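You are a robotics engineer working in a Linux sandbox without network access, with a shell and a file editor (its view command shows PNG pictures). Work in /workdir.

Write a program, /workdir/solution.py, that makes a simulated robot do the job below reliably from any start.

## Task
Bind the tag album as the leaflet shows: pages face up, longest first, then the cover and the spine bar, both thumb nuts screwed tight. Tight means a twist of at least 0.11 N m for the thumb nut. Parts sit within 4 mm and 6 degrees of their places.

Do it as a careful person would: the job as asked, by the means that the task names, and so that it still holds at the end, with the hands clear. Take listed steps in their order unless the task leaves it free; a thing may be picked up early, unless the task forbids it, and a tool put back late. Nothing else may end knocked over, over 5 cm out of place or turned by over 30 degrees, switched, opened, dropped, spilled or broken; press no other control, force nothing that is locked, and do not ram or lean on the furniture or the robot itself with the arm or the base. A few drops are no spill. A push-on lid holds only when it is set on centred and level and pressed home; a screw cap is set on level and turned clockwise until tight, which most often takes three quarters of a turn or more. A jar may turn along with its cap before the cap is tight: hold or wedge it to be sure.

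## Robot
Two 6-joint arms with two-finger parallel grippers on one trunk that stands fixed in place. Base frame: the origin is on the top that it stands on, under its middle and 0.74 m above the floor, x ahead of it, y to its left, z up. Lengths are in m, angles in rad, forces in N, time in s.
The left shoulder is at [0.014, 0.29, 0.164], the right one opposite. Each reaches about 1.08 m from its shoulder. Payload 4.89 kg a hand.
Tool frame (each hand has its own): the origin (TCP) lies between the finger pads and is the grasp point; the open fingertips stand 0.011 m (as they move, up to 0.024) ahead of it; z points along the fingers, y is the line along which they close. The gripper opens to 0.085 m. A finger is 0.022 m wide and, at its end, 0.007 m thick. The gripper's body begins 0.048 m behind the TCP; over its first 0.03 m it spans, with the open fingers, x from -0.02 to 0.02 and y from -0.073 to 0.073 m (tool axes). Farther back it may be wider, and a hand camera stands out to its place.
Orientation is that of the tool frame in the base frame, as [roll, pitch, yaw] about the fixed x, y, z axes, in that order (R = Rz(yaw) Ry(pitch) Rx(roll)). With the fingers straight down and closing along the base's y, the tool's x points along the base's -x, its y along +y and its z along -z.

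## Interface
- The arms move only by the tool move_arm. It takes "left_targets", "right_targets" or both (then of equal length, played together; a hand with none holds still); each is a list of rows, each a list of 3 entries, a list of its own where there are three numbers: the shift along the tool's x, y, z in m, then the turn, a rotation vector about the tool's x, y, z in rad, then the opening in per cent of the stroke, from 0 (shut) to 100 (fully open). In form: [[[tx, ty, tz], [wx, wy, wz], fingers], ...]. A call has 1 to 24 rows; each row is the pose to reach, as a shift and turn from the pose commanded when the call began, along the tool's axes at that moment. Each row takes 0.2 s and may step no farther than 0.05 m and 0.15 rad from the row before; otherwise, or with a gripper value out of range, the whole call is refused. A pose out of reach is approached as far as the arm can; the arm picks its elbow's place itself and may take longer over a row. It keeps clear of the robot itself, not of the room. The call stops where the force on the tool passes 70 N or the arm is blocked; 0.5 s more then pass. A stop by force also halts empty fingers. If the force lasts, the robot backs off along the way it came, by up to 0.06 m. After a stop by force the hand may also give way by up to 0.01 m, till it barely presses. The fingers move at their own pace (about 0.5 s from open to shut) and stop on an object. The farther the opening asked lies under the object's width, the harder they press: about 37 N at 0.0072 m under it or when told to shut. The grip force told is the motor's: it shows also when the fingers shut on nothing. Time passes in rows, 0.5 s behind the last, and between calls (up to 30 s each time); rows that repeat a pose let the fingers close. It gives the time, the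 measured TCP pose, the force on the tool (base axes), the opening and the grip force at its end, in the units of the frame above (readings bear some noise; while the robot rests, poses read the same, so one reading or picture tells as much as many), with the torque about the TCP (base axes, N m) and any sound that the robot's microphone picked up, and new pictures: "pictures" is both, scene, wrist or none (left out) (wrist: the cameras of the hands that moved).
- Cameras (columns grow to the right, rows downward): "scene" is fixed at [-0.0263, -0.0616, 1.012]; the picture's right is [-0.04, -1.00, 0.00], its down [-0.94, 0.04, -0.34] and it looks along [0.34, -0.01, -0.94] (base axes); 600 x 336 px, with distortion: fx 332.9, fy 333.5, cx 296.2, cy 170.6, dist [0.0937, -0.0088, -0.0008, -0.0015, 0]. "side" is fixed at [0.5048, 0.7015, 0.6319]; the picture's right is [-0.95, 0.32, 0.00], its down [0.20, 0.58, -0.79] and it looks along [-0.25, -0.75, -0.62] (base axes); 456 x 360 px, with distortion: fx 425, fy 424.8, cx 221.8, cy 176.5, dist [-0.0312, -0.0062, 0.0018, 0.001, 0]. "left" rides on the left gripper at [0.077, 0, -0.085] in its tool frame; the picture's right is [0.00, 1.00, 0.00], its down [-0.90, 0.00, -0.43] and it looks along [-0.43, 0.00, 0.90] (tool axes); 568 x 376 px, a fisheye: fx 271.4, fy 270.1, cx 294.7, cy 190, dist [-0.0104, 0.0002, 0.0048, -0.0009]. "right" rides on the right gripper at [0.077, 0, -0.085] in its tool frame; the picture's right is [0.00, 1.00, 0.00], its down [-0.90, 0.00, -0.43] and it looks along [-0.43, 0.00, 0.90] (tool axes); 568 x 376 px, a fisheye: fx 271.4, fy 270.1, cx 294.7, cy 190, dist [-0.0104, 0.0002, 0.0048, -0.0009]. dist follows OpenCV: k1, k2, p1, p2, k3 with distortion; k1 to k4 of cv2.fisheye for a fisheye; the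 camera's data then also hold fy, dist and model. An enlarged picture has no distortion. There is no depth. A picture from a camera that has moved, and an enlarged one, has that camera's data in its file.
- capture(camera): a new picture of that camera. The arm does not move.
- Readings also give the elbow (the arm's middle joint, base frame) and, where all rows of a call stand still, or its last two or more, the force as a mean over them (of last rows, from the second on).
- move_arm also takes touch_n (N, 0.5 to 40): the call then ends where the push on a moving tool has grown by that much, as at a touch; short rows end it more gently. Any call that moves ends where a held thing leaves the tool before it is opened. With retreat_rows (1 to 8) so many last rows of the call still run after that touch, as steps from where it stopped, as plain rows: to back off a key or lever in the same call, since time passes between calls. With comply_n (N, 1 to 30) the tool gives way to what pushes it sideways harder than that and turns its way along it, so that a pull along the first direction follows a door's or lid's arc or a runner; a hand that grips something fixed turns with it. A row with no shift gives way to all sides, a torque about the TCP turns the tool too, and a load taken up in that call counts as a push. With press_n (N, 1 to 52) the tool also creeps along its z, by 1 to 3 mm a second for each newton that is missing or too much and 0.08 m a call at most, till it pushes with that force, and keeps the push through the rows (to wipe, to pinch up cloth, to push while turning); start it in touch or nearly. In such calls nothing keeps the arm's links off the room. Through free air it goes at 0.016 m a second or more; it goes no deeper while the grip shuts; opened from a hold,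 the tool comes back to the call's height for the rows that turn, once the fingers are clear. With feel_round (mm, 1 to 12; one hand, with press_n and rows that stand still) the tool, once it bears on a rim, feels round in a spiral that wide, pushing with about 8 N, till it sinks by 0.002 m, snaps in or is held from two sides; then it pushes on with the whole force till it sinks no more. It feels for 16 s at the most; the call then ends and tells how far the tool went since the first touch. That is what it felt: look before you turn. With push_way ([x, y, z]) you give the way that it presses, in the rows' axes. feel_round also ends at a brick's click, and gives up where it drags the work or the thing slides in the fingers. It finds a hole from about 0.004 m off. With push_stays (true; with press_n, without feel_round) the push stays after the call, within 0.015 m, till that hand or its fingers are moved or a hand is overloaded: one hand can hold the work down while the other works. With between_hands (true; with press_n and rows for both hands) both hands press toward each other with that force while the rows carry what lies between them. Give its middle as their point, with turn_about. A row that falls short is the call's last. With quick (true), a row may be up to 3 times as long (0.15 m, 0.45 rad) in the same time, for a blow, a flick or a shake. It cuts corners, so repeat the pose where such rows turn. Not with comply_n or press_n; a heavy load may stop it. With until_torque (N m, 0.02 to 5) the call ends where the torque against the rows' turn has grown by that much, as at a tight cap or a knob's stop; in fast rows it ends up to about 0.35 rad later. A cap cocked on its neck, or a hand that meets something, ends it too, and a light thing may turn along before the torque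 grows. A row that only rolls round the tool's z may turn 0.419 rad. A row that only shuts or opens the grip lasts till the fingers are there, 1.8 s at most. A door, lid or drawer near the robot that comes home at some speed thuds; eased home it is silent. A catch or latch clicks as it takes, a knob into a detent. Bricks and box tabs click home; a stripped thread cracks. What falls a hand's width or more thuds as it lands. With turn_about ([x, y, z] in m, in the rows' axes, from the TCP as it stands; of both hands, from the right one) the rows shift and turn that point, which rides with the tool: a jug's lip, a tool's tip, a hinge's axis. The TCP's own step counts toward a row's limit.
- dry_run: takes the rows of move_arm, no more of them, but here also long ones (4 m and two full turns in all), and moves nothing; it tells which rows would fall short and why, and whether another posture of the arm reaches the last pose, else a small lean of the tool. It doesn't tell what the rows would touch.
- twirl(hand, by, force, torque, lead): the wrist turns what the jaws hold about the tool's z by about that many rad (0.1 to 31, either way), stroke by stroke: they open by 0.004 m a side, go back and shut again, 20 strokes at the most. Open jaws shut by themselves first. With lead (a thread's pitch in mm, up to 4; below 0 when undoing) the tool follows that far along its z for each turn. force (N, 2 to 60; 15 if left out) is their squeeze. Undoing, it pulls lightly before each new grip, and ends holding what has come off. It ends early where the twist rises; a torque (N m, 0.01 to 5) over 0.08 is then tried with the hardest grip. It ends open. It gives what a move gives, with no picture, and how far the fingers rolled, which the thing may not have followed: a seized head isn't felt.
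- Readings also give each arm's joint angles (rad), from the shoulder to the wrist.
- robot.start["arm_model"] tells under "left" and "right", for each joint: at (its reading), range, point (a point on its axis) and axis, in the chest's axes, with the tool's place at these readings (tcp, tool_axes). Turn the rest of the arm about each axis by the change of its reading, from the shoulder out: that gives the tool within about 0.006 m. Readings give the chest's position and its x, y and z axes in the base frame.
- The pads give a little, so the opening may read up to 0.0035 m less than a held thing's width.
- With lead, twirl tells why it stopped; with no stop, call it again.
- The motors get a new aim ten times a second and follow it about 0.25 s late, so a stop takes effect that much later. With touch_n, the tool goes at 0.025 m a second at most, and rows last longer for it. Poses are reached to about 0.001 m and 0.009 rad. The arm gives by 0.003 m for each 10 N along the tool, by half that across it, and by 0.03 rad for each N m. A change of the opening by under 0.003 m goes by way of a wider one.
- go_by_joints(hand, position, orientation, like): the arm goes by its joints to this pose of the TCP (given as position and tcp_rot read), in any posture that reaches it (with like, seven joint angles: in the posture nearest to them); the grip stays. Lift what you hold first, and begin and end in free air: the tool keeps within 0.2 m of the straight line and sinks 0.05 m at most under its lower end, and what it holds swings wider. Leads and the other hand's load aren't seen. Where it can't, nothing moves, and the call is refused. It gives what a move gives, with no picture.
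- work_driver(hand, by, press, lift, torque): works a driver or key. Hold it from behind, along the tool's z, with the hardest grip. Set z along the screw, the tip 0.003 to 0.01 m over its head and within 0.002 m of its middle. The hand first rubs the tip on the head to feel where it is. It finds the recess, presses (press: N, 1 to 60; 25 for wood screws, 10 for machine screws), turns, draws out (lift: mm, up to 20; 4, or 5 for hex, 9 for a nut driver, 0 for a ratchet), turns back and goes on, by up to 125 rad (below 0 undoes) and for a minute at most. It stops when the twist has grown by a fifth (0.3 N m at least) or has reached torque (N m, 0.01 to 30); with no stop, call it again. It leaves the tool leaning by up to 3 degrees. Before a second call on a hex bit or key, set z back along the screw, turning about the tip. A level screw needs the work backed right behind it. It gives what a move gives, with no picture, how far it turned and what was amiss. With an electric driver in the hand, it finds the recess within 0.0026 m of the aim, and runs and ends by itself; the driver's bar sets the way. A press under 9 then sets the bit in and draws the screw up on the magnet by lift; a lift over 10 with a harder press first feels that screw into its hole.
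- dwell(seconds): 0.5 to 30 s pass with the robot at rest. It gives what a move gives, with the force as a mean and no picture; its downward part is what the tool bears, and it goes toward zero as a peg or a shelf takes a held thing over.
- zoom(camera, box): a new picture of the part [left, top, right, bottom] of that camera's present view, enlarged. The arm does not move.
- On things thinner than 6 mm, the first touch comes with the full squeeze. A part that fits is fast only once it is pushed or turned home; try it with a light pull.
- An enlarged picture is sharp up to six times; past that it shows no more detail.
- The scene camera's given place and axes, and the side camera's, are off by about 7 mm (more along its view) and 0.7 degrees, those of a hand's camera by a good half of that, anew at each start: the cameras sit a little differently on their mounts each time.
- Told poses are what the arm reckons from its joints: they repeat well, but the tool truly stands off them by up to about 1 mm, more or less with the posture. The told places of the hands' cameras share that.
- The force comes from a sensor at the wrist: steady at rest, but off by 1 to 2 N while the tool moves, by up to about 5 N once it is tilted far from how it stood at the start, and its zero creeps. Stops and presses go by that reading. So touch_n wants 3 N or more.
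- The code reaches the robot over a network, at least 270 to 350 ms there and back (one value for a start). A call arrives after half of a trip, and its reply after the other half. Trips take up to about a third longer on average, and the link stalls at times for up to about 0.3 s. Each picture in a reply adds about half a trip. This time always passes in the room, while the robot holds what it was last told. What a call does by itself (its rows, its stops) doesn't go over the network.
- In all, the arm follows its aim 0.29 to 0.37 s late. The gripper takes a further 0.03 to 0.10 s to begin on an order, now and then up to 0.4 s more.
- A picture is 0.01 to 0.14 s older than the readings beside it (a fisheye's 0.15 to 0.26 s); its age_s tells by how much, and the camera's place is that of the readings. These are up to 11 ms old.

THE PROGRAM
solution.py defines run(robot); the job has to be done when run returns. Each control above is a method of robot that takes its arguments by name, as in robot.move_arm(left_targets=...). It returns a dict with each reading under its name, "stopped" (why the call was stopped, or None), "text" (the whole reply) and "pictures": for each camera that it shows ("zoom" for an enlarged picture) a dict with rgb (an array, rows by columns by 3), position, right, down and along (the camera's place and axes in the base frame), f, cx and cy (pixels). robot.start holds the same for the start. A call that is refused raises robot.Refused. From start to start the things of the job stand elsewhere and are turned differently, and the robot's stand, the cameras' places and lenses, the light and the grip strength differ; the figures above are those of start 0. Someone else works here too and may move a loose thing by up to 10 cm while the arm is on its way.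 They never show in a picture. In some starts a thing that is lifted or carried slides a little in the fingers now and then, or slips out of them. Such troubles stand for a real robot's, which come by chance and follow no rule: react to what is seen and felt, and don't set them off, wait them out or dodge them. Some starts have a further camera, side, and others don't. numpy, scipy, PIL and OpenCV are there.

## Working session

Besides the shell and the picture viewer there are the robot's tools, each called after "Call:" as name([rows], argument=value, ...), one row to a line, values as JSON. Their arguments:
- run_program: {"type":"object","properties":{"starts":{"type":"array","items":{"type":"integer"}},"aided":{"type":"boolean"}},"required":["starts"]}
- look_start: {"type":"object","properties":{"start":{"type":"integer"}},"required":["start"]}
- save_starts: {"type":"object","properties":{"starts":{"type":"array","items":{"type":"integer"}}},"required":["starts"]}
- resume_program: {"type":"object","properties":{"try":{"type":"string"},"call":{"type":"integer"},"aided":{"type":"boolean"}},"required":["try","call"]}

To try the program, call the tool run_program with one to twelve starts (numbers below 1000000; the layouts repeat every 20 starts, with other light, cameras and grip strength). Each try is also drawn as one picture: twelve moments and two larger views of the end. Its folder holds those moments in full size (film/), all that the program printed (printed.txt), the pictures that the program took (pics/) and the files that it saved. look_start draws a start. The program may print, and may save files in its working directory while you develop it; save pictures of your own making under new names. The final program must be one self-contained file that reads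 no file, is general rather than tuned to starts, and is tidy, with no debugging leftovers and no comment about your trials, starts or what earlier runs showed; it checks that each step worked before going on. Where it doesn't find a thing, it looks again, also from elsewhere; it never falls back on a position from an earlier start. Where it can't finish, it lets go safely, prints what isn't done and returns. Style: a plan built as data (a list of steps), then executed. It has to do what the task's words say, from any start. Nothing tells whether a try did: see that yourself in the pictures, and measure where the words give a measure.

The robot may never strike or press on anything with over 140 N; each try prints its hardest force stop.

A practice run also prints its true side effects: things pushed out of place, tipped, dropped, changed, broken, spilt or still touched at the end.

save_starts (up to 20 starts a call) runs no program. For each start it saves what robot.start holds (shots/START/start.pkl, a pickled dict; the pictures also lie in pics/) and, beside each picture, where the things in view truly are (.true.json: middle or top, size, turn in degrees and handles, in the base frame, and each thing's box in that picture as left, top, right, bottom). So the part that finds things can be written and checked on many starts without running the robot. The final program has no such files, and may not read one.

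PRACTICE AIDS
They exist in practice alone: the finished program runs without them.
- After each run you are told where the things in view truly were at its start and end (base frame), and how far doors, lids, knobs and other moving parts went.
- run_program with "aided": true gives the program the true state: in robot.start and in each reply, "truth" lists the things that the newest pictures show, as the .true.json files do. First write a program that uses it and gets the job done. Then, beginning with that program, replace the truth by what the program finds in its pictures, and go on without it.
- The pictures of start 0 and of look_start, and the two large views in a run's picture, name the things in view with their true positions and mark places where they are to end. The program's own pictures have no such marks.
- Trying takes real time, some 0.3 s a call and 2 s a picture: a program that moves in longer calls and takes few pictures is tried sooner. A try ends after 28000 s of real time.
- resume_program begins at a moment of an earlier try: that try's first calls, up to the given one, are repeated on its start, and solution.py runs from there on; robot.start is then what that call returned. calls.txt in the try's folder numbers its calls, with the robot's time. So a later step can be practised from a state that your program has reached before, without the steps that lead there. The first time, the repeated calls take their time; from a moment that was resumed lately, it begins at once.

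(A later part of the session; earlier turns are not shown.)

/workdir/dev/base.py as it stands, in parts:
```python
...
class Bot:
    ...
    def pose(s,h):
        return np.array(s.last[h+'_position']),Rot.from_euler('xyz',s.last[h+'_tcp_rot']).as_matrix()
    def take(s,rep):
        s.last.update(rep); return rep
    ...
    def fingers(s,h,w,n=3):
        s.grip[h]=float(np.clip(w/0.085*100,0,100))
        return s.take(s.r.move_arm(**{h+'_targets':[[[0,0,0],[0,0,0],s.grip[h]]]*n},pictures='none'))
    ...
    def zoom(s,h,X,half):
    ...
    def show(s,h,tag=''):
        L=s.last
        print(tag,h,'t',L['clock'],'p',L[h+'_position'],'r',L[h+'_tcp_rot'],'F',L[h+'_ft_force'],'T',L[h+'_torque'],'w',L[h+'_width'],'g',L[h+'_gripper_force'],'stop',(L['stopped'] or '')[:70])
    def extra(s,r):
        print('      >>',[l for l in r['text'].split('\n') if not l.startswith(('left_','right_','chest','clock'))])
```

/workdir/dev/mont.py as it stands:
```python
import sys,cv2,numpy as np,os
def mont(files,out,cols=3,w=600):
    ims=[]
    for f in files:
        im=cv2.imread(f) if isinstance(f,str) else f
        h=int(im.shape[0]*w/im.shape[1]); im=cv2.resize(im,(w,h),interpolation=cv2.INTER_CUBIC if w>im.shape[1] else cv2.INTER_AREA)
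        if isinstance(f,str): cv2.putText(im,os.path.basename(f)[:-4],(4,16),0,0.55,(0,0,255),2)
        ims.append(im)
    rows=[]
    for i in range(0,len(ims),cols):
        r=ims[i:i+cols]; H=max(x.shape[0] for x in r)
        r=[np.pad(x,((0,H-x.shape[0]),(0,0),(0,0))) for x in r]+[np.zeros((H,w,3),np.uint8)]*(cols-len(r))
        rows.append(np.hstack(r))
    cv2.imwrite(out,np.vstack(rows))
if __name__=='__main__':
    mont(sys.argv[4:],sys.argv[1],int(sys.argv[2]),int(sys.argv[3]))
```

```bash
cd /workdir; cut -c1-600 runs/009_start0/printed.txt; cd runs/009_start0/pics; python3 /workdir/dev/mont.py /tmp/a.png 4 450 *zoom.png
```

```text
   err [ 0.5 -0.2 -0.8] [-6. -5. -6.] 
   err [ 0.8  0.2 -0.5] [ 0. -3. -4.] 
   err [ 0.8  0.1 -0.7] [ 0. -3. -4.] 
   err [ 0.7 -0.1 -0.7] [ 0. -3. -4.] 
grip1 right t 237.6 p [0.2217, -0.0501, 0.0349] r [3.142, 0.003, -3.138] F [-0.3, 0.0, 0.7] T [0.02, -0.06, 0.01] w 0.018 g 21.1 stop 
   err [ 0.6 -0.1 -0.7] [ 0. -3. -4.] 
   err [1.5 0.9 0.7] [-9.  0. -0.] 
   err [ 1.  -0.5  1.6] [-6.  3. -2.] 
grip2 right t 244.7 p [0.222, -0.0505, 0.0372] r [3.136, -0.003, 1.573] F [-1.4, -0.3, 6.7] T [-0.03, -0.04, 0.01] w 0.0177 g 21.4 stop 
   err [ 0.4 -0.1 -0.5] [-6.  2. -5.] 
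   err [ 0.   0.6 -1. ] [-6.  2. -7.] 
   err [ 0.  -0.2 -0.4] [-6.  3. -7.] 
   err [-0.4 -0.2 -0.9] [-6.  2. -7.] 
[{'name': 'thumb nut', 'centre': [0.057, 0.08, 0.007], 'size': [0.018, 0.018, 0.014], 'yaw': 95.0, 'tilt': 0, 'foot_top_z': [0.0, 0.014]}, {'name': 'thumb nut', 'centre': [0.257, 0.117, 0.063], 'size': [0.018, 0.018, 0.014], 'yaw': 8.0, 'tilt': 0, 'foot_top_z': [0.056, 0.07]}]
   err [-0.3  0.   8.1] [-5.  3. -5.] stopped in row 9 (right hand): the force on the tool changed by as much as was asked; the commanded pose now lies on the row's line, as far along as the tool got
touch (bottom at post top: 0.0816) right t 255.2 p [0.2567, 0.118, 0.0797] r [3.137, -0.003, 1.576] F [-0.4, -0.4, 0.9] T [0.04, -0.04, -0.01] w 0.0177 g 21.2 stop stopped in row 9 (right hand): the force on the tool changed by as muc
      >> ["right joints allow a turn about the tool's z of: [0.349, -5.585]", "stopped in row 9 (right hand): the force on the tool changed by as much as was asked; the commanded pose now lies on the row's line, as far along as the tool got"]
[{'name': 'thumb nut', 'centre': [0.057, 0.08, 0.007], 'size': [0.018, 0.018, 0.014], 'yaw': 95.0, 'tilt': 0, 'foot_top_z': [0.0, 0.014]}, {'name': 'thumb nut', 'centre': [0.257, 0.118, 0.058], 'size': [0.018, 0.018, 0.014], 'yaw': 9.0, 'tilt': 0, 'foot_top_z': [0.051, 0.065]}]
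twirl right t 303.5 p [0.2572, 0.118, 0.0774] r [-3.133, 0.002, 2.138] F [-0.6, -0.4, 0.7] T [0.07, -0.08, 0.01] w 0.0276 g 0.0 stop 
      >> ['fingers rolled: 12.008', 'strokes: 5']
{'stopped': None, 'clock': 303.5, 'fingers rolled': 12.008, 'strokes': 5}
[{'name': 'thumb nut', 'centre': [0.057, 0.08, 0.007], 'size': [0.018, 0.018, 0.014], 'yaw': 95.0, 'tilt': 0, 'foot_top_z': [0.0, 0.014]}, {'name': 'thumb nut', 'centre': [0.257, 0.118, 0.056], 'size': [0.018, 0.018, 0.014], 'yaw': 44.0, 'tilt': 0, 'foot_top_z': [0.049, 0.063]}]
twirl right t 352.7 p [0.2575, 0.1182, 0.0755] r [-3.129, -0.009, 2.698] F [-0.4, -0.2, -0.4] T [0.03, -0.06, 0.0] w 0.0273 g 0.1 stop 
      >> ['fingers rolled: 12.008', 'strokes: 5']
{'stopped': None, 'clock': 352.7, 'fingers rolled': 12.008, 'strokes': 5}
[{'name': 'thumb nut', 'centre': [0.057, 0.08, 0.007], 'size': [0.018, 0.018, 0.014], 'yaw': 95.0, 'tilt': 0, 'foot_top_z': [0.0, 0.014]}, {'name': 'thumb nut', 'centre': [0.257, 0.118, 0.054], 'size': [0.018, 0.018, 0.014], 'yaw': 80.0, 'tilt': 0, 'foot_top_z': [0.047, 0.061]}]
```

View /tmp/a.png

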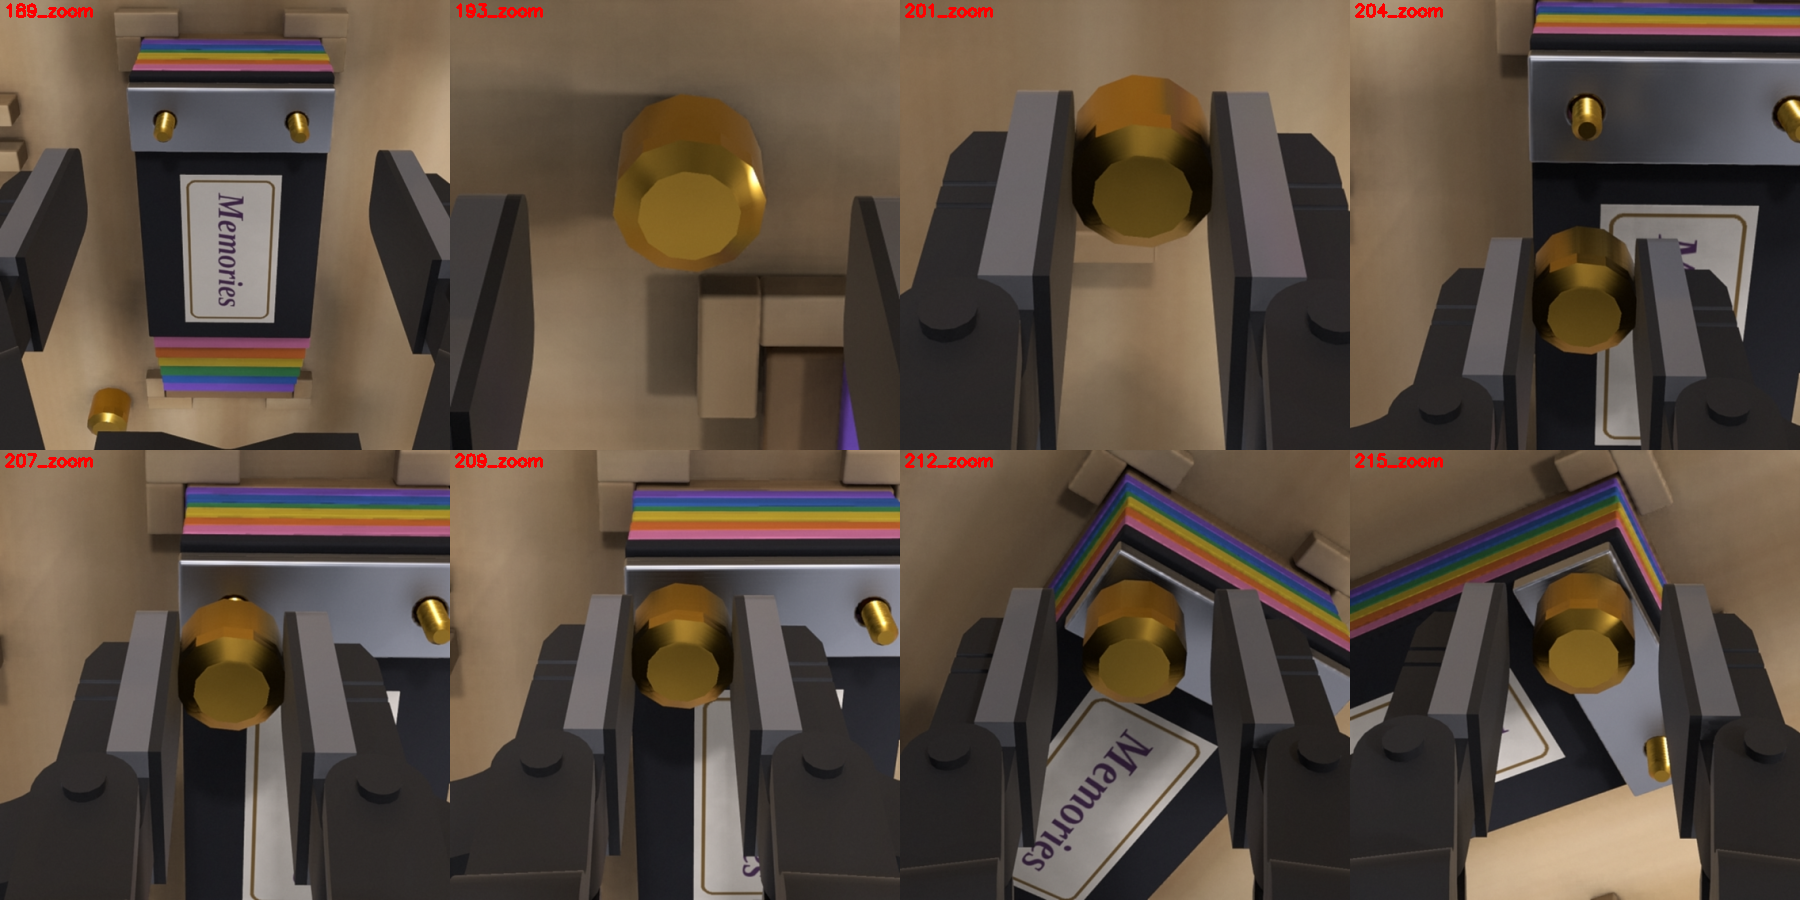

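```bash
cd /workdir; tail -2 runs/009_start0/calls.txt; cat dev/base.py > solution.py; cat >> solution.py <<'EOF'

def run(robot):
    b=Bot(robot); h='right'; post=np.array([0.257,0.118,0.054])
    b.show(h)
    def tw(**kw):
        r=b.take(robot.twirl(hand=h,**kw)); b.show(h,f'twirl {kw}'); b.extra(r); print({k:v for k,v in r.items() if k not in ('text','truth','pictures') and not k.startswith(('left','right','chest'))})
        r=b.zoom(h,post,0.035)
        print([t for t in r['truth'] if t['name']=='thumb nut'][-1])
    tw(by=14,force=15,torque=0.15,lead=1.0)
    tw(by=2,force=15,torque=0.15,lead=1.0)
    # feel the twist by hand
    b.fingers(h,0,4); b.show(h,'grip')
    p,R=b.pose(h)
    for k in range(8):
        r=b.take(robot.move_arm(right_targets=[[[0,0,0],[0,0,0.02],0]]*3,pictures='none')); b.show(h,f'turn {k}')
    r=b.fingers(h,0.027)
    r=b.zoom(h,post,0.035)
    print([t for t in r['truth'] if t['name']=='thumb nut'][-1])
    tw(by=2,force=15,torque=0.3,lead=1.0)
    tw(by=2,force=40,torque=0.6,lead=1.0)
EOF
```

```text
177 352.7 s twirl
178 353.1 s zoom
```

Call:
resume_program(try="009_start0", call=178, aided=true)

```text
start 0: the program ran to its end; ended at 501 s after 20 calls; force stops 0; side effects: none; picture: runs/010_start0/film.png
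truly, at the start (base frame, m): album page middle [0.205, -0.17, 0.019], turned -90.0 degrees; album page middle [0.305, 0.26, 0.019], turned -90.0 degrees; album page middle [0.405, -0.17, 0.019], turned -90.0 degrees; album page middle [0.205, 0.26, 0.019], turned -90.0 degrees; album page middle [0.305, -0.17, 0.019], turned -90.0 degrees; album page middle [0.405, 0.26, 0.019], turned -90.0 degrees; album cover middle [0.39, 0.045, 0.019], turned -90.0 degrees; spine bar middle [0.195, 0.095, 0.019], turned 0.0 degrees; thumb nut middle [0.057, 0.08, 0.007], turned 95.0 degrees; thumb nut middle [0.221, -0.05, 0.015], turned 7.0 degrees; tag album leaflet middle [0.57, 0.045, 0.133], turned -90.0 degrees; orange paper pad middle [0.585, -0.47, 0.013], turned -89.0 degrees; green paper pad middle [0.585, -0.3, 0.008], turned -89.0 degrees; white paper pad middle [0.585, 0.39, 0.015], turned -91.0 degrees; tag album board middle [0.305, 0.045, 0.009], turned -90.0 degrees; album back middle [0.275, 0.045, 0.031], turned -90.0 degrees
truly, at the end (base frame, m): album page middle [0.275, 0.05, 0.016], turned -90.0 degrees; album page middle [0.275, 0.055, 0.02], turned -90.0 degrees; album page middle [0.276, 0.06, 0.024], turned -90.0 degrees; album page middle [0.276, 0.066, 0.028], turned -90.0 degrees; album page middle [0.276, 0.07, 0.032], turned -90.0 degrees; album page middle [0.276, 0.075, 0.036], turned -90.0 degrees; album cover middle [0.276, 0.08, 0.04], turned -90.0 degrees; spine bar middle [0.276, 0.118, 0.044], turned -90.0 degrees; thumb nut middle [0.057, 0.08, 0.007], turned 95.0 degrees; thumb nut middle [0.258, 0.119, 0.053], turned -28.0 degrees; album back middle [0.275, 0.046, 0.031], turned -90.0 degrees; tag album board middle [0.305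, 0.045, 0.009], turned -90.0 degrees; tag album leaflet middle [0.57, 0.045, 0.133], turned -90.0 degrees; white paper pad middle [0.585, 0.39, 0.015], turned -91.0 degrees
rose to the torque asked for', 'clock': 421.9, 'fingers rolled': 0.017, 'strokes': 2}
{'name': 'thumb nut', 'centre': [0.257, 0.118, 0.053], 'size': [0.018, 0.018, 0.014], 'yaw': -3.0, 'tilt': 0, 'foot_top_z': [0.046, 0.06]}
grip right t 424.4 p [0.2573, 0.1194, 0.0734] r [-3.122, -0.012, 1.88] F [-0.8, 0.0, 0.4] T [-0.01, -0.07, 0.02] w 0.0177 g 36.4 stop 
turn 0 right t 426.0 p [0.2574, 0.1194, 0.0734] r [-3.124, -0.012, 1.862] F [-0.2, 0.0, 0.0] T [0.01, -0.09, 0.14] w 0.0177 g 36.6 stop 
turn 1 right t 427.5 p [0.2575, 0.1195, 0.0734] r [-3.124, -0.012, 1.841] F [-0.8, 0.2, 0.1] T [0.03, -0.16, 0.1] w 0.0177 g 37.0 stop 
turn 2 right t 429.1 p [0.2575, 0.1196, 0.0734] r [-3.126, -0.012, 1.822] F [-0.7, 0.1, -0.2] T [0.01, -0.12, 0.12] w 0.0177 g 36.4 stop 
turn 3 right t 430.9 p [0.2575, 0.1196, 0.0734] r [-3.126, -0.012, 1.807] F [-0.9, 0.0, 0.0] T [0.02, -0.14, 0.12] w 0.0177 g 36.6 stop 
turn 4 right t 432.4 p [0.2575, 0.1196, 0.0734] r [-3.126, -0.012, 1.782] F [-0.5, -0.1, 0.3] T [0.03, -0.11, 0.12] w 0.0177 g 37.1 stop 
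turn 5 right t 434.0 p [0.2576, 0.1197, 0.0734] r [-3.124, -0.007, 1.761] F [-0.4, -0.3, -0.3] T [0.07, -0.1, 0.17] w 0.0177 g 36.2 stop 
turn 6 right t 435.6 p [0.2576, 0.1197, 0.0733] r [-3.124, -0.007, 1.744] F [-0.8, -0.6, -0.3] T [0.06, -0.14, 0.17] w 0.0177 g 36.4 stop 
turn 7 right t 437.1 p [0.2576, 0.1197, 0.0733] r [-3.124, -0.007, 1.724] F [-0.5, 0.1, -0.1] T [-0.01, -0.12, 0.15] w 0.0177 g 36.8 stop 
{'name': 'thumb nut', 'centre': [0.258, 0.118, 0.053], 'size': [0.018, 0.018, 0.014], 'yaw': -10.0, 'tilt': 0, 'foot_top_z': [0.046, 0.06]}
twirl {'by': 2, 'force': 15, 'torque': 0.3, 'lead': 1.0} right t 476.2 p [0.2584, 0.1201, 0.0716] r [-3.124, -0.005, 1.416] F [-0.5, 0.1, -0.5] T [-0.03, -0.1, 0.01] w 0.0264 g 0.0 stop 
      >> ['fingers rolled: 2.007', 'strokes: 4']
{'stopped': None, 'clock': 476.2, 'fingers rolled': 2.007, 'strokes': 4}
{'name': 'thumb nut', 'centre': [0.258, 0.118, 0.053], 'size': [0.018, 0.018, 0.014], 'yaw': -27.0, 'tilt': 0, 'foot_top_z': [0.046, 0.06]}
twirl {'by': 2, 'force': 40, 'torque': 0.6, 'lead': 1.0} right t 499.9 p [0.2572, 0.1195, 0.071] r [-3.126, -0.007, 1.529] F [-0.5, -0.2, -0.4] T [0.04, -0.08, 0.01] w 0.0264 g 0.1 stop 
      >> ['fingers rolled: 2.007', 'strokes: 2']
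{'stopped': None, 'clock': 499.9, 'fingers rolled': 2.007, 'strokes': 2}
{'name': 'thumb nut', 'centre': [0.258, 0.119, 0.053], 'size': [0.018, 0.018, 0.014], 'yaw': -28.0, 'tilt': 0, 'foot_top_z': [0.046, 0.06]}
```

```bash
cd /workdir; cut -c1-420 runs/010_start0/printed.txt
```

```text
 right t 353.1 p [0.2576, 0.1182, 0.0756] r [-3.129, -0.009, 2.698] F [-0.5, -0.3, -0.2] T [0.05, -0.07, 0.01] w 0.0273 g 0.1 stop 
twirl {'by': 14, 'force': 15, 'torque': 0.15, 'lead': 1.0} right t 409.5 p [0.2575, 0.1193, 0.0733] r [-3.122, -0.011, 1.974] F [-0.6, 0.3, 0.2] T [-0.04, -0.08, 0.0] w 0.0273 g 0.1 stop the twist at the wrist rose to the torque asked for
      >> ['fingers rolled: 13.282', 'strokes: 6', 'stopped: the twist at the wrist rose to the torque asked for']
{'stopped': 'the twist at the wrist rose to the torque asked for', 'clock': 409.5, 'fingers rolled': 13.282, 'strokes': 6}
{'name': 'thumb nut', 'centre': [0.257, 0.118, 0.053], 'size': [0.018, 0.018, 0.014], 'yaw': 3.0, 'tilt': 0, 'foot_top_z': [0.046, 0.06]}
twirl {'by': 2, 'force': 15, 'torque': 0.15, 'lead': 1.0} right t 421.9 p [0.2573, 0.1194, 0.0733] r [-3.124, -0.011, 1.88] F [-0.8, 0.4, -0.3] T [-0.06, -0.12, 0.0] w 0.0264 g 0.1 stop the twist at the wrist rose to the torque asked for
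      >> ['fingers rolled: 0.017', 'strokes: 2', 'stopped: the twist at the wrist rose to the torque asked for']
{'stopped': 'the twist at the wrist rose to the torque asked for', 'clock': 421.9, 'fingers rolled': 0.017, 'strokes': 2}
{'name': 'thumb nut', 'centre': [0.257, 0.118, 0.053], 'size': [0.018, 0.018, 0.014], 'yaw': -3.0, 'tilt': 0, 'foot_top_z': [0.046, 0.06]}
grip right t 424.4 p [0.2573, 0.1194, 0.0734] r [-3.122, -0.012, 1.88] F [-0.8, 0.0, 0.4] T [-0.01, -0.07, 0.02] w 0.0177 g 36.4 stop 
turn 0 right t 426.0 p [0.2574, 0.1194, 0.0734] r [-3.124, -0.012, 1.862] F [-0.2, 0.0, 0.0] T [0.01, -0.09, 0.14] w 0.0177 g 36.6 stop 
turn 1 right t 427.5 p [0.2575, 0.1195, 0.0734] r [-3.124, -0.012, 1.841] F [-0.8, 0.2, 0.1] T [0.03, -0.16, 0.1] w 0.0177 g 37.0 stop 
turn 2 right t 429.1 p [0.2575, 0.1196, 0.0734] r [-3.126, -0.012, 1.822] F [-0.7, 0.1, -0.2] T [0.01, -0.12, 0.12] w 0.0177 g 36.4 stop 
turn 3 right t 430.9 p [0.2575, 0.1196, 0.0734] r [-3.126, -0.012, 1.807] F [-0.9, 0.0, 0.0] T [0.02, -0.14, 0.12] w 0.0177 g 36.6 stop 
turn 4 right t 432.4 p [0.2575, 0.1196, 0.0734] r [-3.126, -0.012, 1.782] F [-0.5, -0.1, 0.3] T [0.03, -0.11, 0.12] w 0.0177 g 37.1 stop 
turn 5 right t 434.0 p [0.2576, 0.1197, 0.0734] r [-3.124, -0.007, 1.761] F [-0.4, -0.3, -0.3] T [0.07, -0.1, 0.17] w 0.0177 g 36.2 stop 
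turn 6 right t 435.6 p [0.2576, 0.1197, 0.0733] r [-3.124, -0.007, 1.744] F [-0.8, -0.6, -0.3] T [0.06, -0.14, 0.17] w 0.0177 g 36.4 stop 
turn 7 right t 437.1 p [0.2576, 0.1197, 0.0733] r [-3.124, -0.007, 1.724] F [-0.5, 0.1, -0.1] T [-0.01, -0.12, 0.15] w 0.0177 g 36.8 stop 
{'name': 'thumb nut', 'centre': [0.258, 0.118, 0.053], 'size': [0.018, 0.018, 0.014], 'yaw': -10.0, 'tilt': 0, 'foot_top_z': [0.046, 0.06]}
twirl {'by': 2, 'force': 15, 'torque': 0.3, 'lead': 1.0} right t 476.2 p [0.2584, 0.1201, 0.0716] r [-3.124, -0.005, 1.416] F [-0.5, 0.1, -0.5] T [-0.03, -0.1, 0.01] w 0.0264 g 0.0 stop 
      >> ['fingers rolled: 2.007', 'strokes: 4']
{'stopped': None, 'clock': 476.2, 'fingers rolled': 2.007, 'strokes': 4}
{'name': 'thumb nut', 'centre': [0.258, 0.118, 0.053], 'size': [0.018, 0.018, 0.014], 'yaw': -27.0, 'tilt': 0, 'foot_top_z': [0.046, 0.06]}
twirl {'by': 2, 'force': 40, 'torque': 0.6, 'lead': 1.0} right t 499.9 p [0.2572, 0.1195, 0.071] r [-3.126, -0.007, 1.529] F [-0.5, -0.2, -0.4] T [0.04, -0.08, 0.01] w 0.0264 g 0.1 stop 
      >> ['fingers rolled: 2.007', 'strokes: 2']
{'stopped': None, 'clock': 499.9, 'fingers rolled': 2.007, 'strokes': 2}
{'name': 'thumb nut', 'centre': [0.258, 0.119, 0.053], 'size': [0.018, 0.018, 0.014], 'yaw': -28.0, 'tilt': 0, 'foot_top_z': [0.046, 0.06]}
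```

```bash
cd /workdir; cat > dev/p1_geometry.py <<'EOF'
"""Binds the tag album: the pages longest first, the cover, the spine bar and two thumb nuts.

One hand does the work while the other waits high above it. The working hand's camera is first
calibrated on a page. Every part is then measured by fitting a model of its edges to enlarged
pictures: where it lies, again in the fingers, and once more where it has been put.
"""
from dataclasses import dataclass, field

import cv2
import numpy as np
from scipy.optimize import least_squares
from scipy.spatial.transform import Rotation

MM = 0.001
UP = np.array([0.0, 0.0, 1.0])


# ---------------------------------------------------------------- geometry

def unit(vector):
    return vector / np.linalg.norm(vector, axis=-1, keepdims=True)


def turn(rotvec):
    return Rotation.from_rotvec(rotvec).as_matrix()


def rotvec(matrix):
    return Rotation.from_matrix(matrix).as_rotvec()


def swing(start, end):
    """The shortest rotation that takes one unit vector to another."""
    axis = np.cross(start, end)
    size = np.linalg.norm(axis)
    if size < 1e-9:
        return np.eye(3) if start @ end > 0 else turn([np.pi, 0, 0])
    return turn(axis / size * np.arctan2(size, start @ end))


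def way(heading):
    return np.array([np.cos(heading), np.sin(heading), 0.0])


def heading_of(vector):
    return float(np.arctan2(vector[1], vector[0]))


def fingers_down(heading):
    """Tool axes with the fingers straight down and the camera's side toward the heading."""
    x = way(heading)
    return np.column_stack([x, np.cross(-UP, x), -UP])


@dataclass
class Pose:
    p: np.ndarray
    R: np.ndarray

    def __matmul__(self, other):
        return Pose(self.at(other.p), self.R @ other.R)

    def at(self, points):
        return np.asarray(points, float) @ self.R.T + self.p

    def inverse(self):
        return Pose(-self.R.T @ self.p, self.R.T)

    def shifted(self, shift):
        return Pose(self.p + shift, self.R)

    def at_height(self, z):
        return Pose(np.array([self.p[0], self.p[1], z]), self.R)

    def nudged(self, change):
        """Shifted and turned along its own axes by a six-vector."""
        return self @ Pose(np.asarray(change[:3], float), turn(change[3:]))

    @property
    def tilt(self):
        return float(np.arccos(np.clip(self.R[2, 2], -1, 1)))

    @property
    def heading(self):
        return heading_of(self.R[:, 0])


def level(position, heading):
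    return Pose(np.array(position, float), turn(UP * heading))


ORIGIN = level([0, 0, 0], 0)


# ---------------------------------------------------------------- pictures

class View:
    """A picture with its camera; `error` is how the camera truly sits against its told pose."""

    def __init__(self, picture, error=ORIGIN, tool=None):
        self.data = picture
        self.rgb = picture["rgb"]
        axes = np.column_stack([picture[key] for key in ("right", "down", "along")])
        self.told = Pose(np.array(picture["position"], float), turn(rotvec(axes)))
        self.camera = self.told @ error
        self.tool = tool

    def project(self, points, camera=None):
        local = (camera or self.camera).inverse().at(points)
        flat = local[..., :2]
        if self.data.get("model") == "fisheye":
            radius = np.linalg.norm(flat, axis=-1, keepdims=True) + 1e-12
            angle = np.arctan2(radius, local[..., 2:])
            bend = 1 + sum(k * angle ** (2 * n + 2) for n, k in enumerate(self.data["dist"]))
            flat = flat / radius * angle * bend
        else:
            flat = flat / np.maximum(local[..., 2:], 1e-3)
        f = self.data["f"]
        return flat * [f, self.data.get("fy", f)] + [self.data["cx"], self.data["cy"]]

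    def holds(self, pixels, margin=2):
        height, width = self.rgb.shape[:2]
        return np.all((pixels >= margin) & (pixels < [width - margin, height - margin]), axis=-1)
EOF
cat > dev/p3_hand.py <<'EOF'


# ---------------------------------------------------------------- the arms

STROKE = 0.085
WRIST_OFFSET = 0.133      # the wrist stands this far beside the arm's plane
ROLL_MARGIN = 0.3         # kept off the ends of the last joint's range
TRANSIT = 0.095           # a TCP height at which fingers and load clear the album


class Trouble(Exception):
    """A step did not work out."""


class Slipped(Trouble):
    """The part left the fingers."""


def tip_depth(opening):
    """How far the fingertips stand ahead of the TCP at this opening."""
    return float(np.sqrt(0.0572 ** 2 - (opening / 2 - 0.0053) ** 2) - 0.033)


class Hand:
    """One arm with its gripper and camera. `aim` follows the pose that is commanded."""

    def __init__(self, robot, name, readings):
        self.robot, self.name, self.readings = robot, name, readings
        self.side = 1 if name == "left" else -1
        self.base = np.array(robot.start["arm_model"][name]["point"][0][:2])
        self.aim = self.pose
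        self.opening = min(self.width, STROKE)
        self.holding = False
        self.camera_error = ORIGIN
        self.calibrated = False
        self.lens = None

    # readings

    def reading(self, key):
        return np.array(self.readings[f"{self.name}_{key}"], float)

    @property
    def pose(self):
        return Pose(self.reading("position"), Rotation.from_euler("xyz", self.reading("tcp_rot")).as_matrix())

    @property
    def width(self):
        return float(self.reading("width"))

    def call(self, control, **arguments):
        reply = getattr(self.robot, control)(**arguments)
        self.readings.update(reply)
        return reply

    # paths

    def roll_and_lean(self, pose):
        """Splits the tool's axes into a heading, counted within the wrist's range, and a lean."""
        lean = swing(-UP, pose.R[:, 2])
        out = pose.p[:2] - 0.14 * pose.R[:2, 2] - self.base
        plane = heading_of(out) + self.side * np.arcsin(min(1, WRIST_OFFSET / np.linalg.norm(out)))
        return plane, (heading_of(lean.T @ pose.R[:, 0]) - plane) % (2 * np.pi), rotvec(lean)

    def can_roll_to(self, pose):
        return ROLL_MARGIN < self.roll_and_lean(pose)[1] < 2 * np.pi - ROLL_MARGIN

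    def arc(self, start, end, step):
        """Poses round the arm's base from start to end, rolling the way that the wrist can."""
        ends = []
        for pose in (start, end):
            plane, roll, lean = self.roll_and_lean(pose)
            out = pose.p[:2] - self.base
            ends.append(np.r_[np.linalg.norm(out), heading_of(out), pose.p[2], plane + roll, lean])
        span = ends[1] - ends[0]
        length = np.linalg.norm([span[0], span[1] * max(ends[0][0], ends[1][0]), span[2]])
        count = int(max(length / step, (abs(span[3]) + np.linalg.norm(span[4:])) / 0.14)) + 1
        poses = []
        for share in np.linspace(0, 1, count + 1)[1:]:
            radius, bearing, z, heading, *lean = ends[0] + share * span
            position = np.r_[self.base, z] + radius * way(bearing)
            poses.append(Pose(position, turn(lean) @ fingers_down(heading)))
        return poses

    def rows(self, poses):
        back = self.aim.inverse()
        fingers = float(np.clip(100 * self.opening / STROKE, 0, 100))
        return [[rel.p.tolist(), rotvec(rel.R).tolist(), fingers] for rel in (back @ pose for pose in poses)]

    def reaches(self, *stations):
        """Whether the arm can go up to the transit height and then through these poses."""
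        if not all(self.can_roll_to(pose) for pose in stations):
            return False
        start = self.aim.at_height(max(self.aim.p[2], TRANSIT))
        path = self.arc(start, stations[0], 0.04)
        path = [start] + path[::-(len(path) // 12 + 1)][::-1] + list(stations[1:])
        reply = self.robot.dry_run(**{f"{self.name}_targets": self.rows(path)})
        return "fall short" not in reply["text"]

    # motion

    def play(self, poses, **options):
        """Runs through the poses and tells why the arm stopped early, if it did."""
        for first in range(0, len(poses), 24):
            batch = poses[first:first + 24]
            went = np.linalg.norm(batch[-1].p - self.aim.p) > 2 * MM
            targets = {f"{self.name}_targets": self.rows(batch)}
            stopped = self.call("move_arm", **targets, pictures="none", **options)["stopped"]
            off = batch[-1].inverse() @ self.pose
            if stopped or np.linalg.norm(off.p) > 2.5 * MM:
                self.aim = self.pose
            else:
                self.aim = batch[-1].nudged(0.25 * went * np.r_[off.p, rotvec(off.R)])
            if self.holding and self.width < self.holding - 2.5 * MM:
                self.holding = False
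                raise Slipped("the part slipped out of the fingers")
            if stopped:
                return stopped
        return None

    def line(self, end, step=0.03, rest=0, **options):
        span = self.aim.inverse() @ end
        change = np.r_[span.p, rotvec(span.R)]
        count = int(max(np.linalg.norm(change[:3]) / step, np.linalg.norm(change[3:]) / 0.13)) + 1
        poses = [self.aim.nudged(change * share) for share in np.linspace(0, 1, count + 1)[1:]]
        return self.play(poses + poses[-1:] * rest, **options)

    def arrived(self, end, stopped):
        if stopped or np.linalg.norm(self.pose.p - end.p) > 4 * MM:
            raise Trouble(f"the {self.name} hand did not get to {end.p.round(3)}: {stopped or 'out of reach'}")

    def move(self, end, **options):
        self.arrived(end, self.line(end, **options))

    def rise(self, z=TRANSIT):
        if self.pose.p[2] < z - 2 * MM:
            self.move(self.aim.at_height(z))

    def travel(self, end):
        """Goes up, over and down to a pose, and comes to rest there."""
        if np.linalg.norm((end.p - self.aim.p)[:2]) > 0.03:
            self.rise()
            over = end.at_height(max(end.p[2], TRANSIT))
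        else:
            over = end
        path = self.arc(self.aim, over, 0.03 if self.holding else 0.04)
        self.arrived(over, self.play(path + path[-1:]))
        if over.p[2] > end.p[2]:
            self.move(end, rest=1)

    def set_fingers(self, opening):
        self.opening = opening
        self.play([self.aim] * 3)

    # camera

    def snapshot(self):
        reply = self.call("capture", camera=self.name)
        view = View(reply["pictures"][self.name], self.camera_error, self.pose)
        self.lens = self.lens or (view, self.pose.inverse() @ view.told)
        return view

    def look(self, points, margin):
        """An enlarged picture of these points and of a margin round them."""
        if not self.lens:
            self.snapshot()
        whole, mount = self.lens
        corners = np.array([[x, y, 0] for x in (-margin, margin) for y in (-margin, margin)])
        region = (np.reshape(points, (-1, 1, 3)) + corners).reshape(-1, 3)
        pixels = whole.project(region, self.pose @ mount @ self.camera_error)
        size = np.array(whole.rgb.shape[1::-1])
        low = np.clip(pixels.min(axis=0), 0, size - 40)
        high = np.clip(pixels.max(axis=0), low + 40, size)
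        reply = self.call("zoom", camera=self.name, box=[int(v) for v in np.r_[low, high]])
        return View(reply["pictures"]["zoom"], self.camera_error, self.pose)
EOF
cat > dev/collect.py <<'EOF'

import pickle
def run(robot):
    L=dict(robot.start); log=[]
    left,h=Hand(robot,'left',L),Hand(robot,'right',L)
    def keep(tag,v):
        d={k:x for k,x in v.data.items() if k!='rgb'}
        log.append(dict(tag=tag,pic=d,png=cv2.imencode('.png',v.rgb)[1],tool=(v.tool.p,v.tool.R),truth=L.get('truth'),width=h.width))
        return v
    def things(name,size=None): return [t for t in L['truth'] if t['name']==name and (size is None or t['size'][0]==size)]
    def st(tag,t): print(tag,round(L['clock']),[(x['centre'],x['yaw'],x['tilt']) for x in t],'tcp',h.pose.p,'w',h.width,L['right_gripper_force'])
    T=robot.start['truth']
    try:
        back=np.array(things('tag album board')[0]['centre'])+[-0.03,0,0]
        post=np.array([back[0],back[1]+0.073,0.054])
        parts=sorted([t for t in T if t['name'] in('album page','album cover')],key=lambda t:-t['size'][0])+things('spine bar')
        nuts=things('thumb nut')
        left.move(Pose(np.r_[left.aim.p[0]-0.04,left.aim.p[1],0.38],fingers_down(np.pi)))
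        left.travel(Pose(np.array([0.45,0.2,0.55]),fingers_down(np.pi)))
        h.move(Pose(np.r_[h.aim.p[0]-0.04,h.aim.p[1],0.35],fingers_down(np.pi)))
        D=fingers_down(np.pi/2)
        h.travel(Pose(np.array([0.36,-0.2,0.3]),fingers_down(np.pi*0.75)))
        def survey(tag,ys):
            for y in ys:
                h.travel(Pose(np.array([0.32,y,0.2]),D)); keep(tag+'_native',h.snapshot())
                keep(tag,h.look([[0.06,y-0.1,0.01],[0.54,y+0.16,0.01]],0))
        survey('survey',(-0.2,-0.03,0.14,0.31))
        c=np.array(parts[6]['centre'])
        for k,(hd,z,lean) in enumerate([(0.5,0.085,0),(1,0.085,0),(1.5,0.085,0),(1.5,0.09,0.4),(0.5,0.09,0.4),(0.5,0.15,0)]):
            R=fingers_down(hd*np.pi); R=R@turn([0,lean,0])
            h.travel(Pose(np.r_[c[:2],z],R)); keep('calib',h.look([c+[0.028,0.05,0],c-[0.028,0.05,0],c+[-0.028,0.05,0],c-[-0.028,0.05,0]],0.012))
            st('calib',things('album cover'))
        h.travel(Pose(post+[0,-0.06,0.04],D)); keep('back',h.look([back,post,back-[0,0.085,0]],0.04)); keep('posts',h.look([post],0.03))
        for i,t in enumerate(parts):
            bar=t['name']=='spine bar'; Ln=0.02 if bar else t['size'][0]; off=0 if bar else Ln/2-0.012
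            me=lambda: things(t['name'],t['size'][0])
            pose=lambda t: level(t['centre'],np.radians(t['yaw'])+np.pi)
            P=pose(t)
            for attempt in range(3):
              try:
                h.opening=0.085
                h.travel(Pose(np.r_[P.p[:2],TRANSIT],fingers_down(P.heading)))
                box=lambda P:P.at([[x*Ln/2,y*0.028,0] for x in(-1,1) for y in(-1,1)])
                keep(f'high{i}',h.look(box(P),0.03)); st(f'high{i}',me())
                if not me(): keep('lost',h.snapshot()); st('lost',me())
                Q=pose(me()[0])
                if np.linalg.norm(Q.p-P.p)>0.005: print('MOVED'); P=Q; continue
                G=fingers_down(P.heading)
                h.opening=0.065
                h.move(Pose(P.p+[0,0,0.035],G),rest=1); keep(f'low{i}',h.look(box(P),0.01)); st(f'low{i}',me())
                Q=pose(me()[0])
                if np.linalg.norm(Q.p-P.p)>0.005: print('MOVED low'); P=Q; h.rise(); continue
                zg=P.p[2]-0.006+tip_depth(0.056)
                s=h.line(Pose(np.r_[P.p[:2],zg],G),step=0.005,touch_n=4)
                if s: print('  stop',s[:60],h.pose.p)
                h.set_fingers(0.050); h.holding=h.width
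                held=h.pose.inverse()@P
                h.rise(); keep(f'held{i}',h.look(box(h.pose@held),0.008)); st(f'held{i}',me())
                tgt=Pose(np.array([post[0],post[1]-off,zg-P.p[2]+0.06]),D)
                h.travel(tgt); keep(f'over{i}',h.look(box(h.pose@held),0.008)); st(f'over{i}',me())
                Q=pose(me()[0]); err=np.array([post[0],post[1]-off,0.06])-Q.p
                if np.linalg.norm(err)>0.0016:
                    print('SLID',err); tgt=tgt.shifted(err); h.move(tgt)
                seat=0.016+0.004*i
                s=h.line(tgt.shifted([0,0,seat-0.06+0.002]),step=0.004,touch_n=6); print('  down',h.pose.p[2]-tgt.p[2]+0.06-seat,(s or '')[:50])
                h.holding=False; h.set_fingers(0.066); h.rise()
                h.move(Pose(post+[0,-0.055,0.041],D),rest=1)
                keep(f'placed{i}',h.look([post,post+[0,-0.085,seat-0.054]],0.035)); st(f'placed{i}',me())
                break
              except Trouble as e:
                print('TROUBLE',e,L['text'][-500:]); h.holding=False
                keep('lost',h.snapshot()); st('lost',me()); h.opening=0.085; h.rise(0.15); keep('lost',h.snapshot()); st('lost',me())
                if not me() or me()[0]['tilt']>3: return
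                P=pose(me()[0])
        h.opening=0.085
        survey('nutsurvey',(0.31,0.14,-0.03,-0.2))
        for i,t in enumerate(nuts):
            c=np.array(t['centre']); n=0
            for hd in (0.5,1,1.5,2,0.75,1.25,1.75):
                P=Pose(np.r_[c[:2],TRANSIT],fingers_down(hd*np.pi))
                if n<3 and h.reaches(P,P.at_height(0.065)):
                    h.opening=0.06
                    h.travel(P)
                    if n==0: keep('nuthigh',h.look([c],0.06))
                    h.move(P.at_height(0.065),rest=1); keep('nut',h.look([c],0.022)); st('nut',things('thumb nut')); n+=1; h.rise()
            if t['tilt']>3: continue
            for hd in (0.5,1,1.5,2,0.75,1.25,1.75,1.9):
                P=Pose(np.r_[c[:2],TRANSIT],fingers_down(hd*np.pi)); zg=c[2]-0.004+tip_depth(0.018)
                h.opening=0.028
                if h.reaches(P,P.at_height(zg)):
                    h.travel(P); h.move(P.at_height(zg+0.02)); s=h.line(P.at_height(zg),step=0.004,touch_n=4); print(s)
                    h.set_fingers(0.011); h.holding=h.width; st('grip',[])
                    h.rise(0.1); keep('nutheld',h.look([h.pose.at([0,0,0.02])],0.018)); st('nutheld',things('thumb nut'))
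                    p=post+[-0.018+0.036*i,0,0]
                    h.travel(Pose(p+[0,-0.025,0.032],D)); keep('nutover',h.look([p,h.pose.at([0,0,0.02])],0.016)); st('nutover',things('thumb nut'))
                    h.move(Pose(p+[0,0,0.032],D)); s=h.line(Pose(p+[0,0,0.018],D),step=0.002,touch_n=4); st('seat',[])
                    h.holding=False; h.set_fingers(0.028); keep('nutset',h.look([p],0.025)); st('nutset',things('thumb nut')); h.rise(0.11)
                    break
    finally:
        pickle.dump(log,open('log.pkl','wb'))
EOF
cat dev/p1_geometry.py dev/p3_hand.py dev/collect.py > solution.py
```

```text
(no output)
```

Call:
run_program(starts=[6,10], aided=true)

```text
start 6: the program ran to its end; ended at 311 s after 218 calls; force stops 0; side effects: none; picture: runs/011_start6/film.png
truly, at the start (base frame, m): album page middle [0.255, -0.12, 0.019], turned -90.0 degrees; album page middle [0.355, 0.31, 0.019], turned -90.0 degrees; album page middle [0.455, -0.12, 0.019], turned -90.0 degrees; album page middle [0.255, 0.31, 0.019], turned -90.0 degrees; album page middle [0.355, -0.12, 0.019], turned -90.0 degrees; album page middle [0.455, 0.31, 0.019], turned -90.0 degrees; album cover middle [0.44, 0.095, 0.019], turned -90.0 degrees; spine bar middle [0.245, 0.145, 0.019], turned 0.0 degrees; thumb nut middle [0.156, 0.169, 0.007], turned -85.0 degrees; thumb nut middle [0.185, -0.011, 0.01], turned -40.0 degrees; green paper pad middle [0.635, -0.25, 0.008], turned -90.0 degrees; tag album leaflet middle [0.62, 0.095, 0.133], turned -90.0 degrees; orange paper pad middle [0.635, -0.42, 0.013], turned -89.0 degrees; tag album board middle [0.355, 0.095, 0.009], turned -90.0 degrees; white paper pad middle [0.635, 0.44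, 0.015], turned -91.0 degrees; album back middle [0.325, 0.095, 0.031], turned -90.0 degrees
truly, at the end (base frame, m): album page middle [0.326, 0.101, 0.016], turned -90.0 degrees; album page middle [0.326, 0.106, 0.02], turned -90.0 degrees; album page middle [0.325, 0.111, 0.024], turned -90.0 degrees; album page middle [0.325, 0.116, 0.028], turned -90.0 degrees; album page middle [0.325, 0.121, 0.032], turned -90.0 degrees; album page middle [0.326, 0.126, 0.036], turned -90.0 degrees; album cover middle [0.325, 0.131, 0.04], turned -90.0 degrees; spine bar middle [0.325, 0.169, 0.044], turned -90.0 degrees; thumb nut middle [0.307, 0.169, 0.058], turned -85.0 degrees; thumb nut middle [0.185, -0.011, 0.01], turned -40.0 degrees; album back middle [0.325, 0.095, 0.031], turned -90.0 degrees; tag album board middle [0.355, 0.095, 0.009], turned -90.0 degrees; tag album leaflet middle [0.62, 0.095, 0.133], turned -90.0 degrees
0.002897142934884009 
placed4 173 [([0.326, 0.12, 0.032], -90.0, 0)] tcp [0.325  0.113  0.0948] w 0.0659 0.0
high5 176 [([0.455, 0.31, 0.019], -90.0, 0)] tcp [0.455  0.3094 0.0949] w 0.0847 0.0
low5 178 [([0.455, 0.31, 0.019], -90.0, 0)] tcp [0.4547 0.31   0.054 ] w 0.0648 0.0
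held5 184 [([0.456, 0.31, 0.082], -90.0, 1)] tcp [0.4554 0.3099 0.095 ] w 0.0559 18.7
over5 188 [([0.326, 0.125, 0.061], -90.0, 1)] tcp [0.3257 0.1246 0.074 ] w 0.0559 18.7
  down 0.009897142934884008 stopped in row 6 (right hand): the force on the to
placed5 196 [([0.326, 0.125, 0.036], -90.0, 0)] tcp [0.3244 0.113  0.0948] w 0.0659 0.0
high6 198 [([0.44, 0.095, 0.019], -90.0, 0)] tcp [0.4399 0.0945 0.0944] w 0.0847 0.0
low6 200 [([0.44, 0.095, 0.019], -90.0, 0)] tcp [0.4394 0.0944 0.0543] w 0.0648 0.0
held6 206 [([0.44, 0.095, 0.082], -90.0, 1)] tcp [0.4397 0.0947 0.095 ] w 0.0559 19.0
over6 210 [([0.325, 0.13, 0.06], -90.0, 1)] tcp [0.3252 0.1298 0.0733] w 0.0559 18.9
  down 0.00269714293488401 
placed6 218 [([0.326, 0.131, 0.04], -90.0, 0)] tcp [0.3248 0.1133 0.0949] w 0.0659 0.1
high7 222 [([0.245, 0.145, 0.019], 0.0, 0)] tcp [0.2445 0.1451 0.0945] w 0.0847 0.0
low7 224 [([0.245, 0.145, 0.019], 0.0, 0)] tcp [0.2448 0.1452 0.0541] w 0.0648 0.1
held7 230 [([0.245, 0.145, 0.081], 0.0, 1)] tcp [0.2448 0.1452 0.0952] w 0.0559 18.8
over7 236 [([0.325, 0.168, 0.06], -90.0, 1)] tcp [0.3243 0.168  0.073 ] w 0.0559 18.9
  down 0.002897142934884016 
placed7 243 [([0.325, 0.169, 0.044], -90.0, 0)] tcp [0.3253 0.113  0.0945] w 0.0662 0.0
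nut 264 [([0.156, 0.169, 0.007], -85.0, 0), ([0.185, -0.011, 0.01], -40.0, 33)] tcp [0.1556 0.1686 0.0653] w 0.0603 0.0
None
grip 275 [] tcp [0.1556 0.1687 0.0274] w 0.0181 22.4
nutheld 277 [([0.156, 0.169, 0.08], -84.0, 0), ([0.185, -0.011, 0.01], -40.0, 33)] tcp [0.1555 0.1688 0.1003] w 0.0181 22.1
nutover 281 [([0.308, 0.143, 0.065], -85.0, 0), ([0.185, -0.011, 0.01], -40.0, 33)] tcp [0.3071 0.1429 0.0856] w 0.0181 22.1
seat 285 [] tcp [0.3073 0.1683 0.078 ] w 0.0181 22.1
nutset 287 [([0.307, 0.169, 0.058], -85.0, 0), ([0.185, -0.011, 0.01], -40.0, 33)] tcp [0.3073 0.1683 0.078 ] w 0.0281 0.1
nut 293 [([0.307, 0.169, 0.058], -85.0, 0), ([0.185, -0.011, 0.01], -40.0, 33)] tcp [ 0.1854 -0.0116  0.0648] w 0.0599 0.1
nut 301 [([0.307, 0.169, 0.058], -85.0, 0), ([0.185, -0.011, 0.01], -40.0, 33)] tcp [ 0.1851 -0.0114  0.065 ] w 0.0599 0.2
nut 308 [([0.307, 0.169, 0.058], -85.0, 0), ([0.185, -0.011, 0.01], -40.0, 33)] tcp [ 0.1852 -0.0108  0.065 ] w 0.0599 0.0

start 10: the program ran to its end; ended at 195 s after 137 calls; force stops 0; side effects: none; picture: runs/011_start10/film.png
truly, at the start (base frame, m): album page middle [0.255, -0.12, 0.019], turned -90.0 degrees; album page middle [0.355, 0.31, 0.019], turned -90.0 degrees; album page middle [0.455, -0.12, 0.019], turned -90.0 degrees; album page middle [0.255, 0.31, 0.019], turned -90.0 degrees; album page middle [0.355, -0.12, 0.019], turned -90.0 degrees; album page middle [0.455, 0.31, 0.019], turned -90.0 degrees; album cover middle [0.44, 0.095, 0.019], turned -90.0 degrees; spine bar middle [0.245, 0.145, 0.019], turned 0.0 degrees; thumb nut middle [0.444, 0.225, 0.015], turned -48.0 degrees; thumb nut middle [0.182, 0.174, 0.009], turned -95.0 degrees; green paper pad middle [0.635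, -0.25, 0.008], turned -90.0 degrees; tag album leaflet middle [0.62, 0.095, 0.133], turned -90.0 degrees; orange paper pad middle [0.635, -0.42, 0.013], turned -89.0 degrees; tag album board middle [0.355, 0.095, 0.009], turned -90.0 degrees; album back middle [0.325, 0.095, 0.031], turned -90.0 degrees; white paper pad middle [0.635, 0.44, 0.015], turned -91.0 degrees
truly, at the end (base frame, m): album page middle [0.326, 0.099, 0.016], turned -90.0 degrees; album page middle [0.325, 0.105, 0.02], turned -90.0 degrees; album page middle [0.326, 0.109, 0.024], turned -90.0 degrees; album page middle [0.325, 0.115, 0.028], turned -90.0 degrees; album page middle [0.325, 0.12, 0.032], turned -90.0 degrees; album page middle [0.393, 0.169, 0.018], turned -90.0 degrees; album cover middle [0.44, 0.095, 0.019], turned -91.0 degrees; spine bar middle [0.245, 0.145, 0.019], turned 0.0 degrees; thumb nut middle [0.444, 0.225, 0.015], turned -48.0 degrees; thumb nut middle [0.182, 0.174, 0.009], turned -95.0 degrees; album back middle [0.325, 0.094, 0.031], turned -90.0 degrees; tag album board middle [0.355, 0.095, 0.009], turned -90.0 degrees; tag album leaflet middle [0.62, 0.095, 0.133], turned -90.0 degrees; white paper pad middle [0.635, 0.44, 0.015], turned -91.0 degrees
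 tcp [0.3253 0.1128 0.0947] w 0.066 0.1
high4 147 [([0.355, -0.12, 0.019], -90.0, 0)] tcp [ 0.3547 -0.1202  0.0944] w 0.0848 0.1
low4 149 [([0.355, -0.12, 0.019], -90.0, 0)] tcp [ 0.3546 -0.1202  0.0535] w 0.0648 0.1
held4 155 [([0.355, -0.12, 0.079], -90.0, 0)] tcp [ 0.3545 -0.1203  0.0944] w 0.056 21.3
TROUBLE the part slipped out of the fingers 889]
right_position: [0.3251, 0.1199, 0.0947]
right_tcp_rot: [-3.14, -0.002, 1.57]
right_ft_force: [-0.1, -0.4, -0.1]
right_torque: [0.06, -0.02, 0.0]
right_width: 0.046
right_gripper_force: 0.0
right_joint angles: [0.888, 0.391, 0.0, 1.777, 2.168, 1.569, 2.459]
right_elbow: [0.1569, -0.2902, 0.5569]
right joints allow a turn about the tool's z of: [0.524, -5.411]
chest position: [0.0, -0.0001, 0.1639]
chest axes: [[1.0, 0.0, 0.0], [0.0, 1.0, 0.0], [0.0, 0.0, 1.0]]
head pan, tilt: [0.119, 1.096]
lost 158 [([0.325, 0.121, 0.032], -90.0, 0)] tcp [0.3251 0.1199 0.0947] w 0.046 0.0
lost 160 [([0.325, 0.121, 0.032], -90.0, 0)] tcp [0.3252 0.1201 0.1504] w 0.0852 0.2
high4 162 [([0.325, 0.121, 0.032], -90.0, 0)] tcp [0.325  0.1209 0.095 ] w 0.0852 0.0
low4 164 [([0.325, 0.121, 0.032], -90.0, 0)] tcp [0.3252 0.1212 0.0668] w 0.0652 0.1
held4 170 [([0.325, 0.12, 0.081], -90.0, 0)] tcp [0.3249 0.1208 0.0948] w 0.056 24.5
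over4 172 [([0.325, 0.12, 0.061], -90.0, 0)] tcp [0.3255 0.1201 0.074 ] w 0.056 24.2
  down 0.018197142934884017 stopped in row 5 (right hand): the force on the to
placed4 178 [([0.325, 0.12, 0.032], -90.0, 0)] tcp [0.3248 0.113  0.0952] w 0.0664 0.1
high5 181 [([0.455, 0.31, 0.019], -90.0, 0)] tcp [0.4552 0.3097 0.0949] w 0.0852 0.0
low5 183 [([0.455, 0.31, 0.019], -90.0, 0)] tcp [0.4557 0.3098 0.0544] w 0.0652 0.1
held5 189 [([0.456, 0.31, 0.081], -90.0, 1)] tcp [0.4557 0.3096 0.0944] w 0.056 21.5
TROUBLE the part slipped out of the fingers 
right_torque: [-0.01, -0.15, -0.01]
right_width: 0.0504
right_gripper_force: 0.0
right_joint angles: [0.902, 0.471, 0.0, 1.655, 2.128, 1.574, 2.475]
right_elbow: [0.174, -0.2651, 0.543]
right joints allow a turn about the tool's z of: [0.524, -5.411]
chest position: [-0.0002, -0.0003, 0.1639]
chest axes: [[1.0, -0.0003, 0.0], [0.0003, 1.0, 0.0], [0.0, 0.0, 1.0]]
head pan, tilt: [0.119, 1.096]
stopped in row 9 (right hand): the held thing left the tool; the commanded pose is now the measured one
lost 192 [([0.393, 0.169, 0.018], -90.0, 164)] tcp [0.3437 0.1542 0.0949] w 0.0504 0.0
lost 194 [([0.393, 0.169, 0.018], -90.0, 164)] tcp [0.3435 0.1545 0.1506] w 0.0852 0.0
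```

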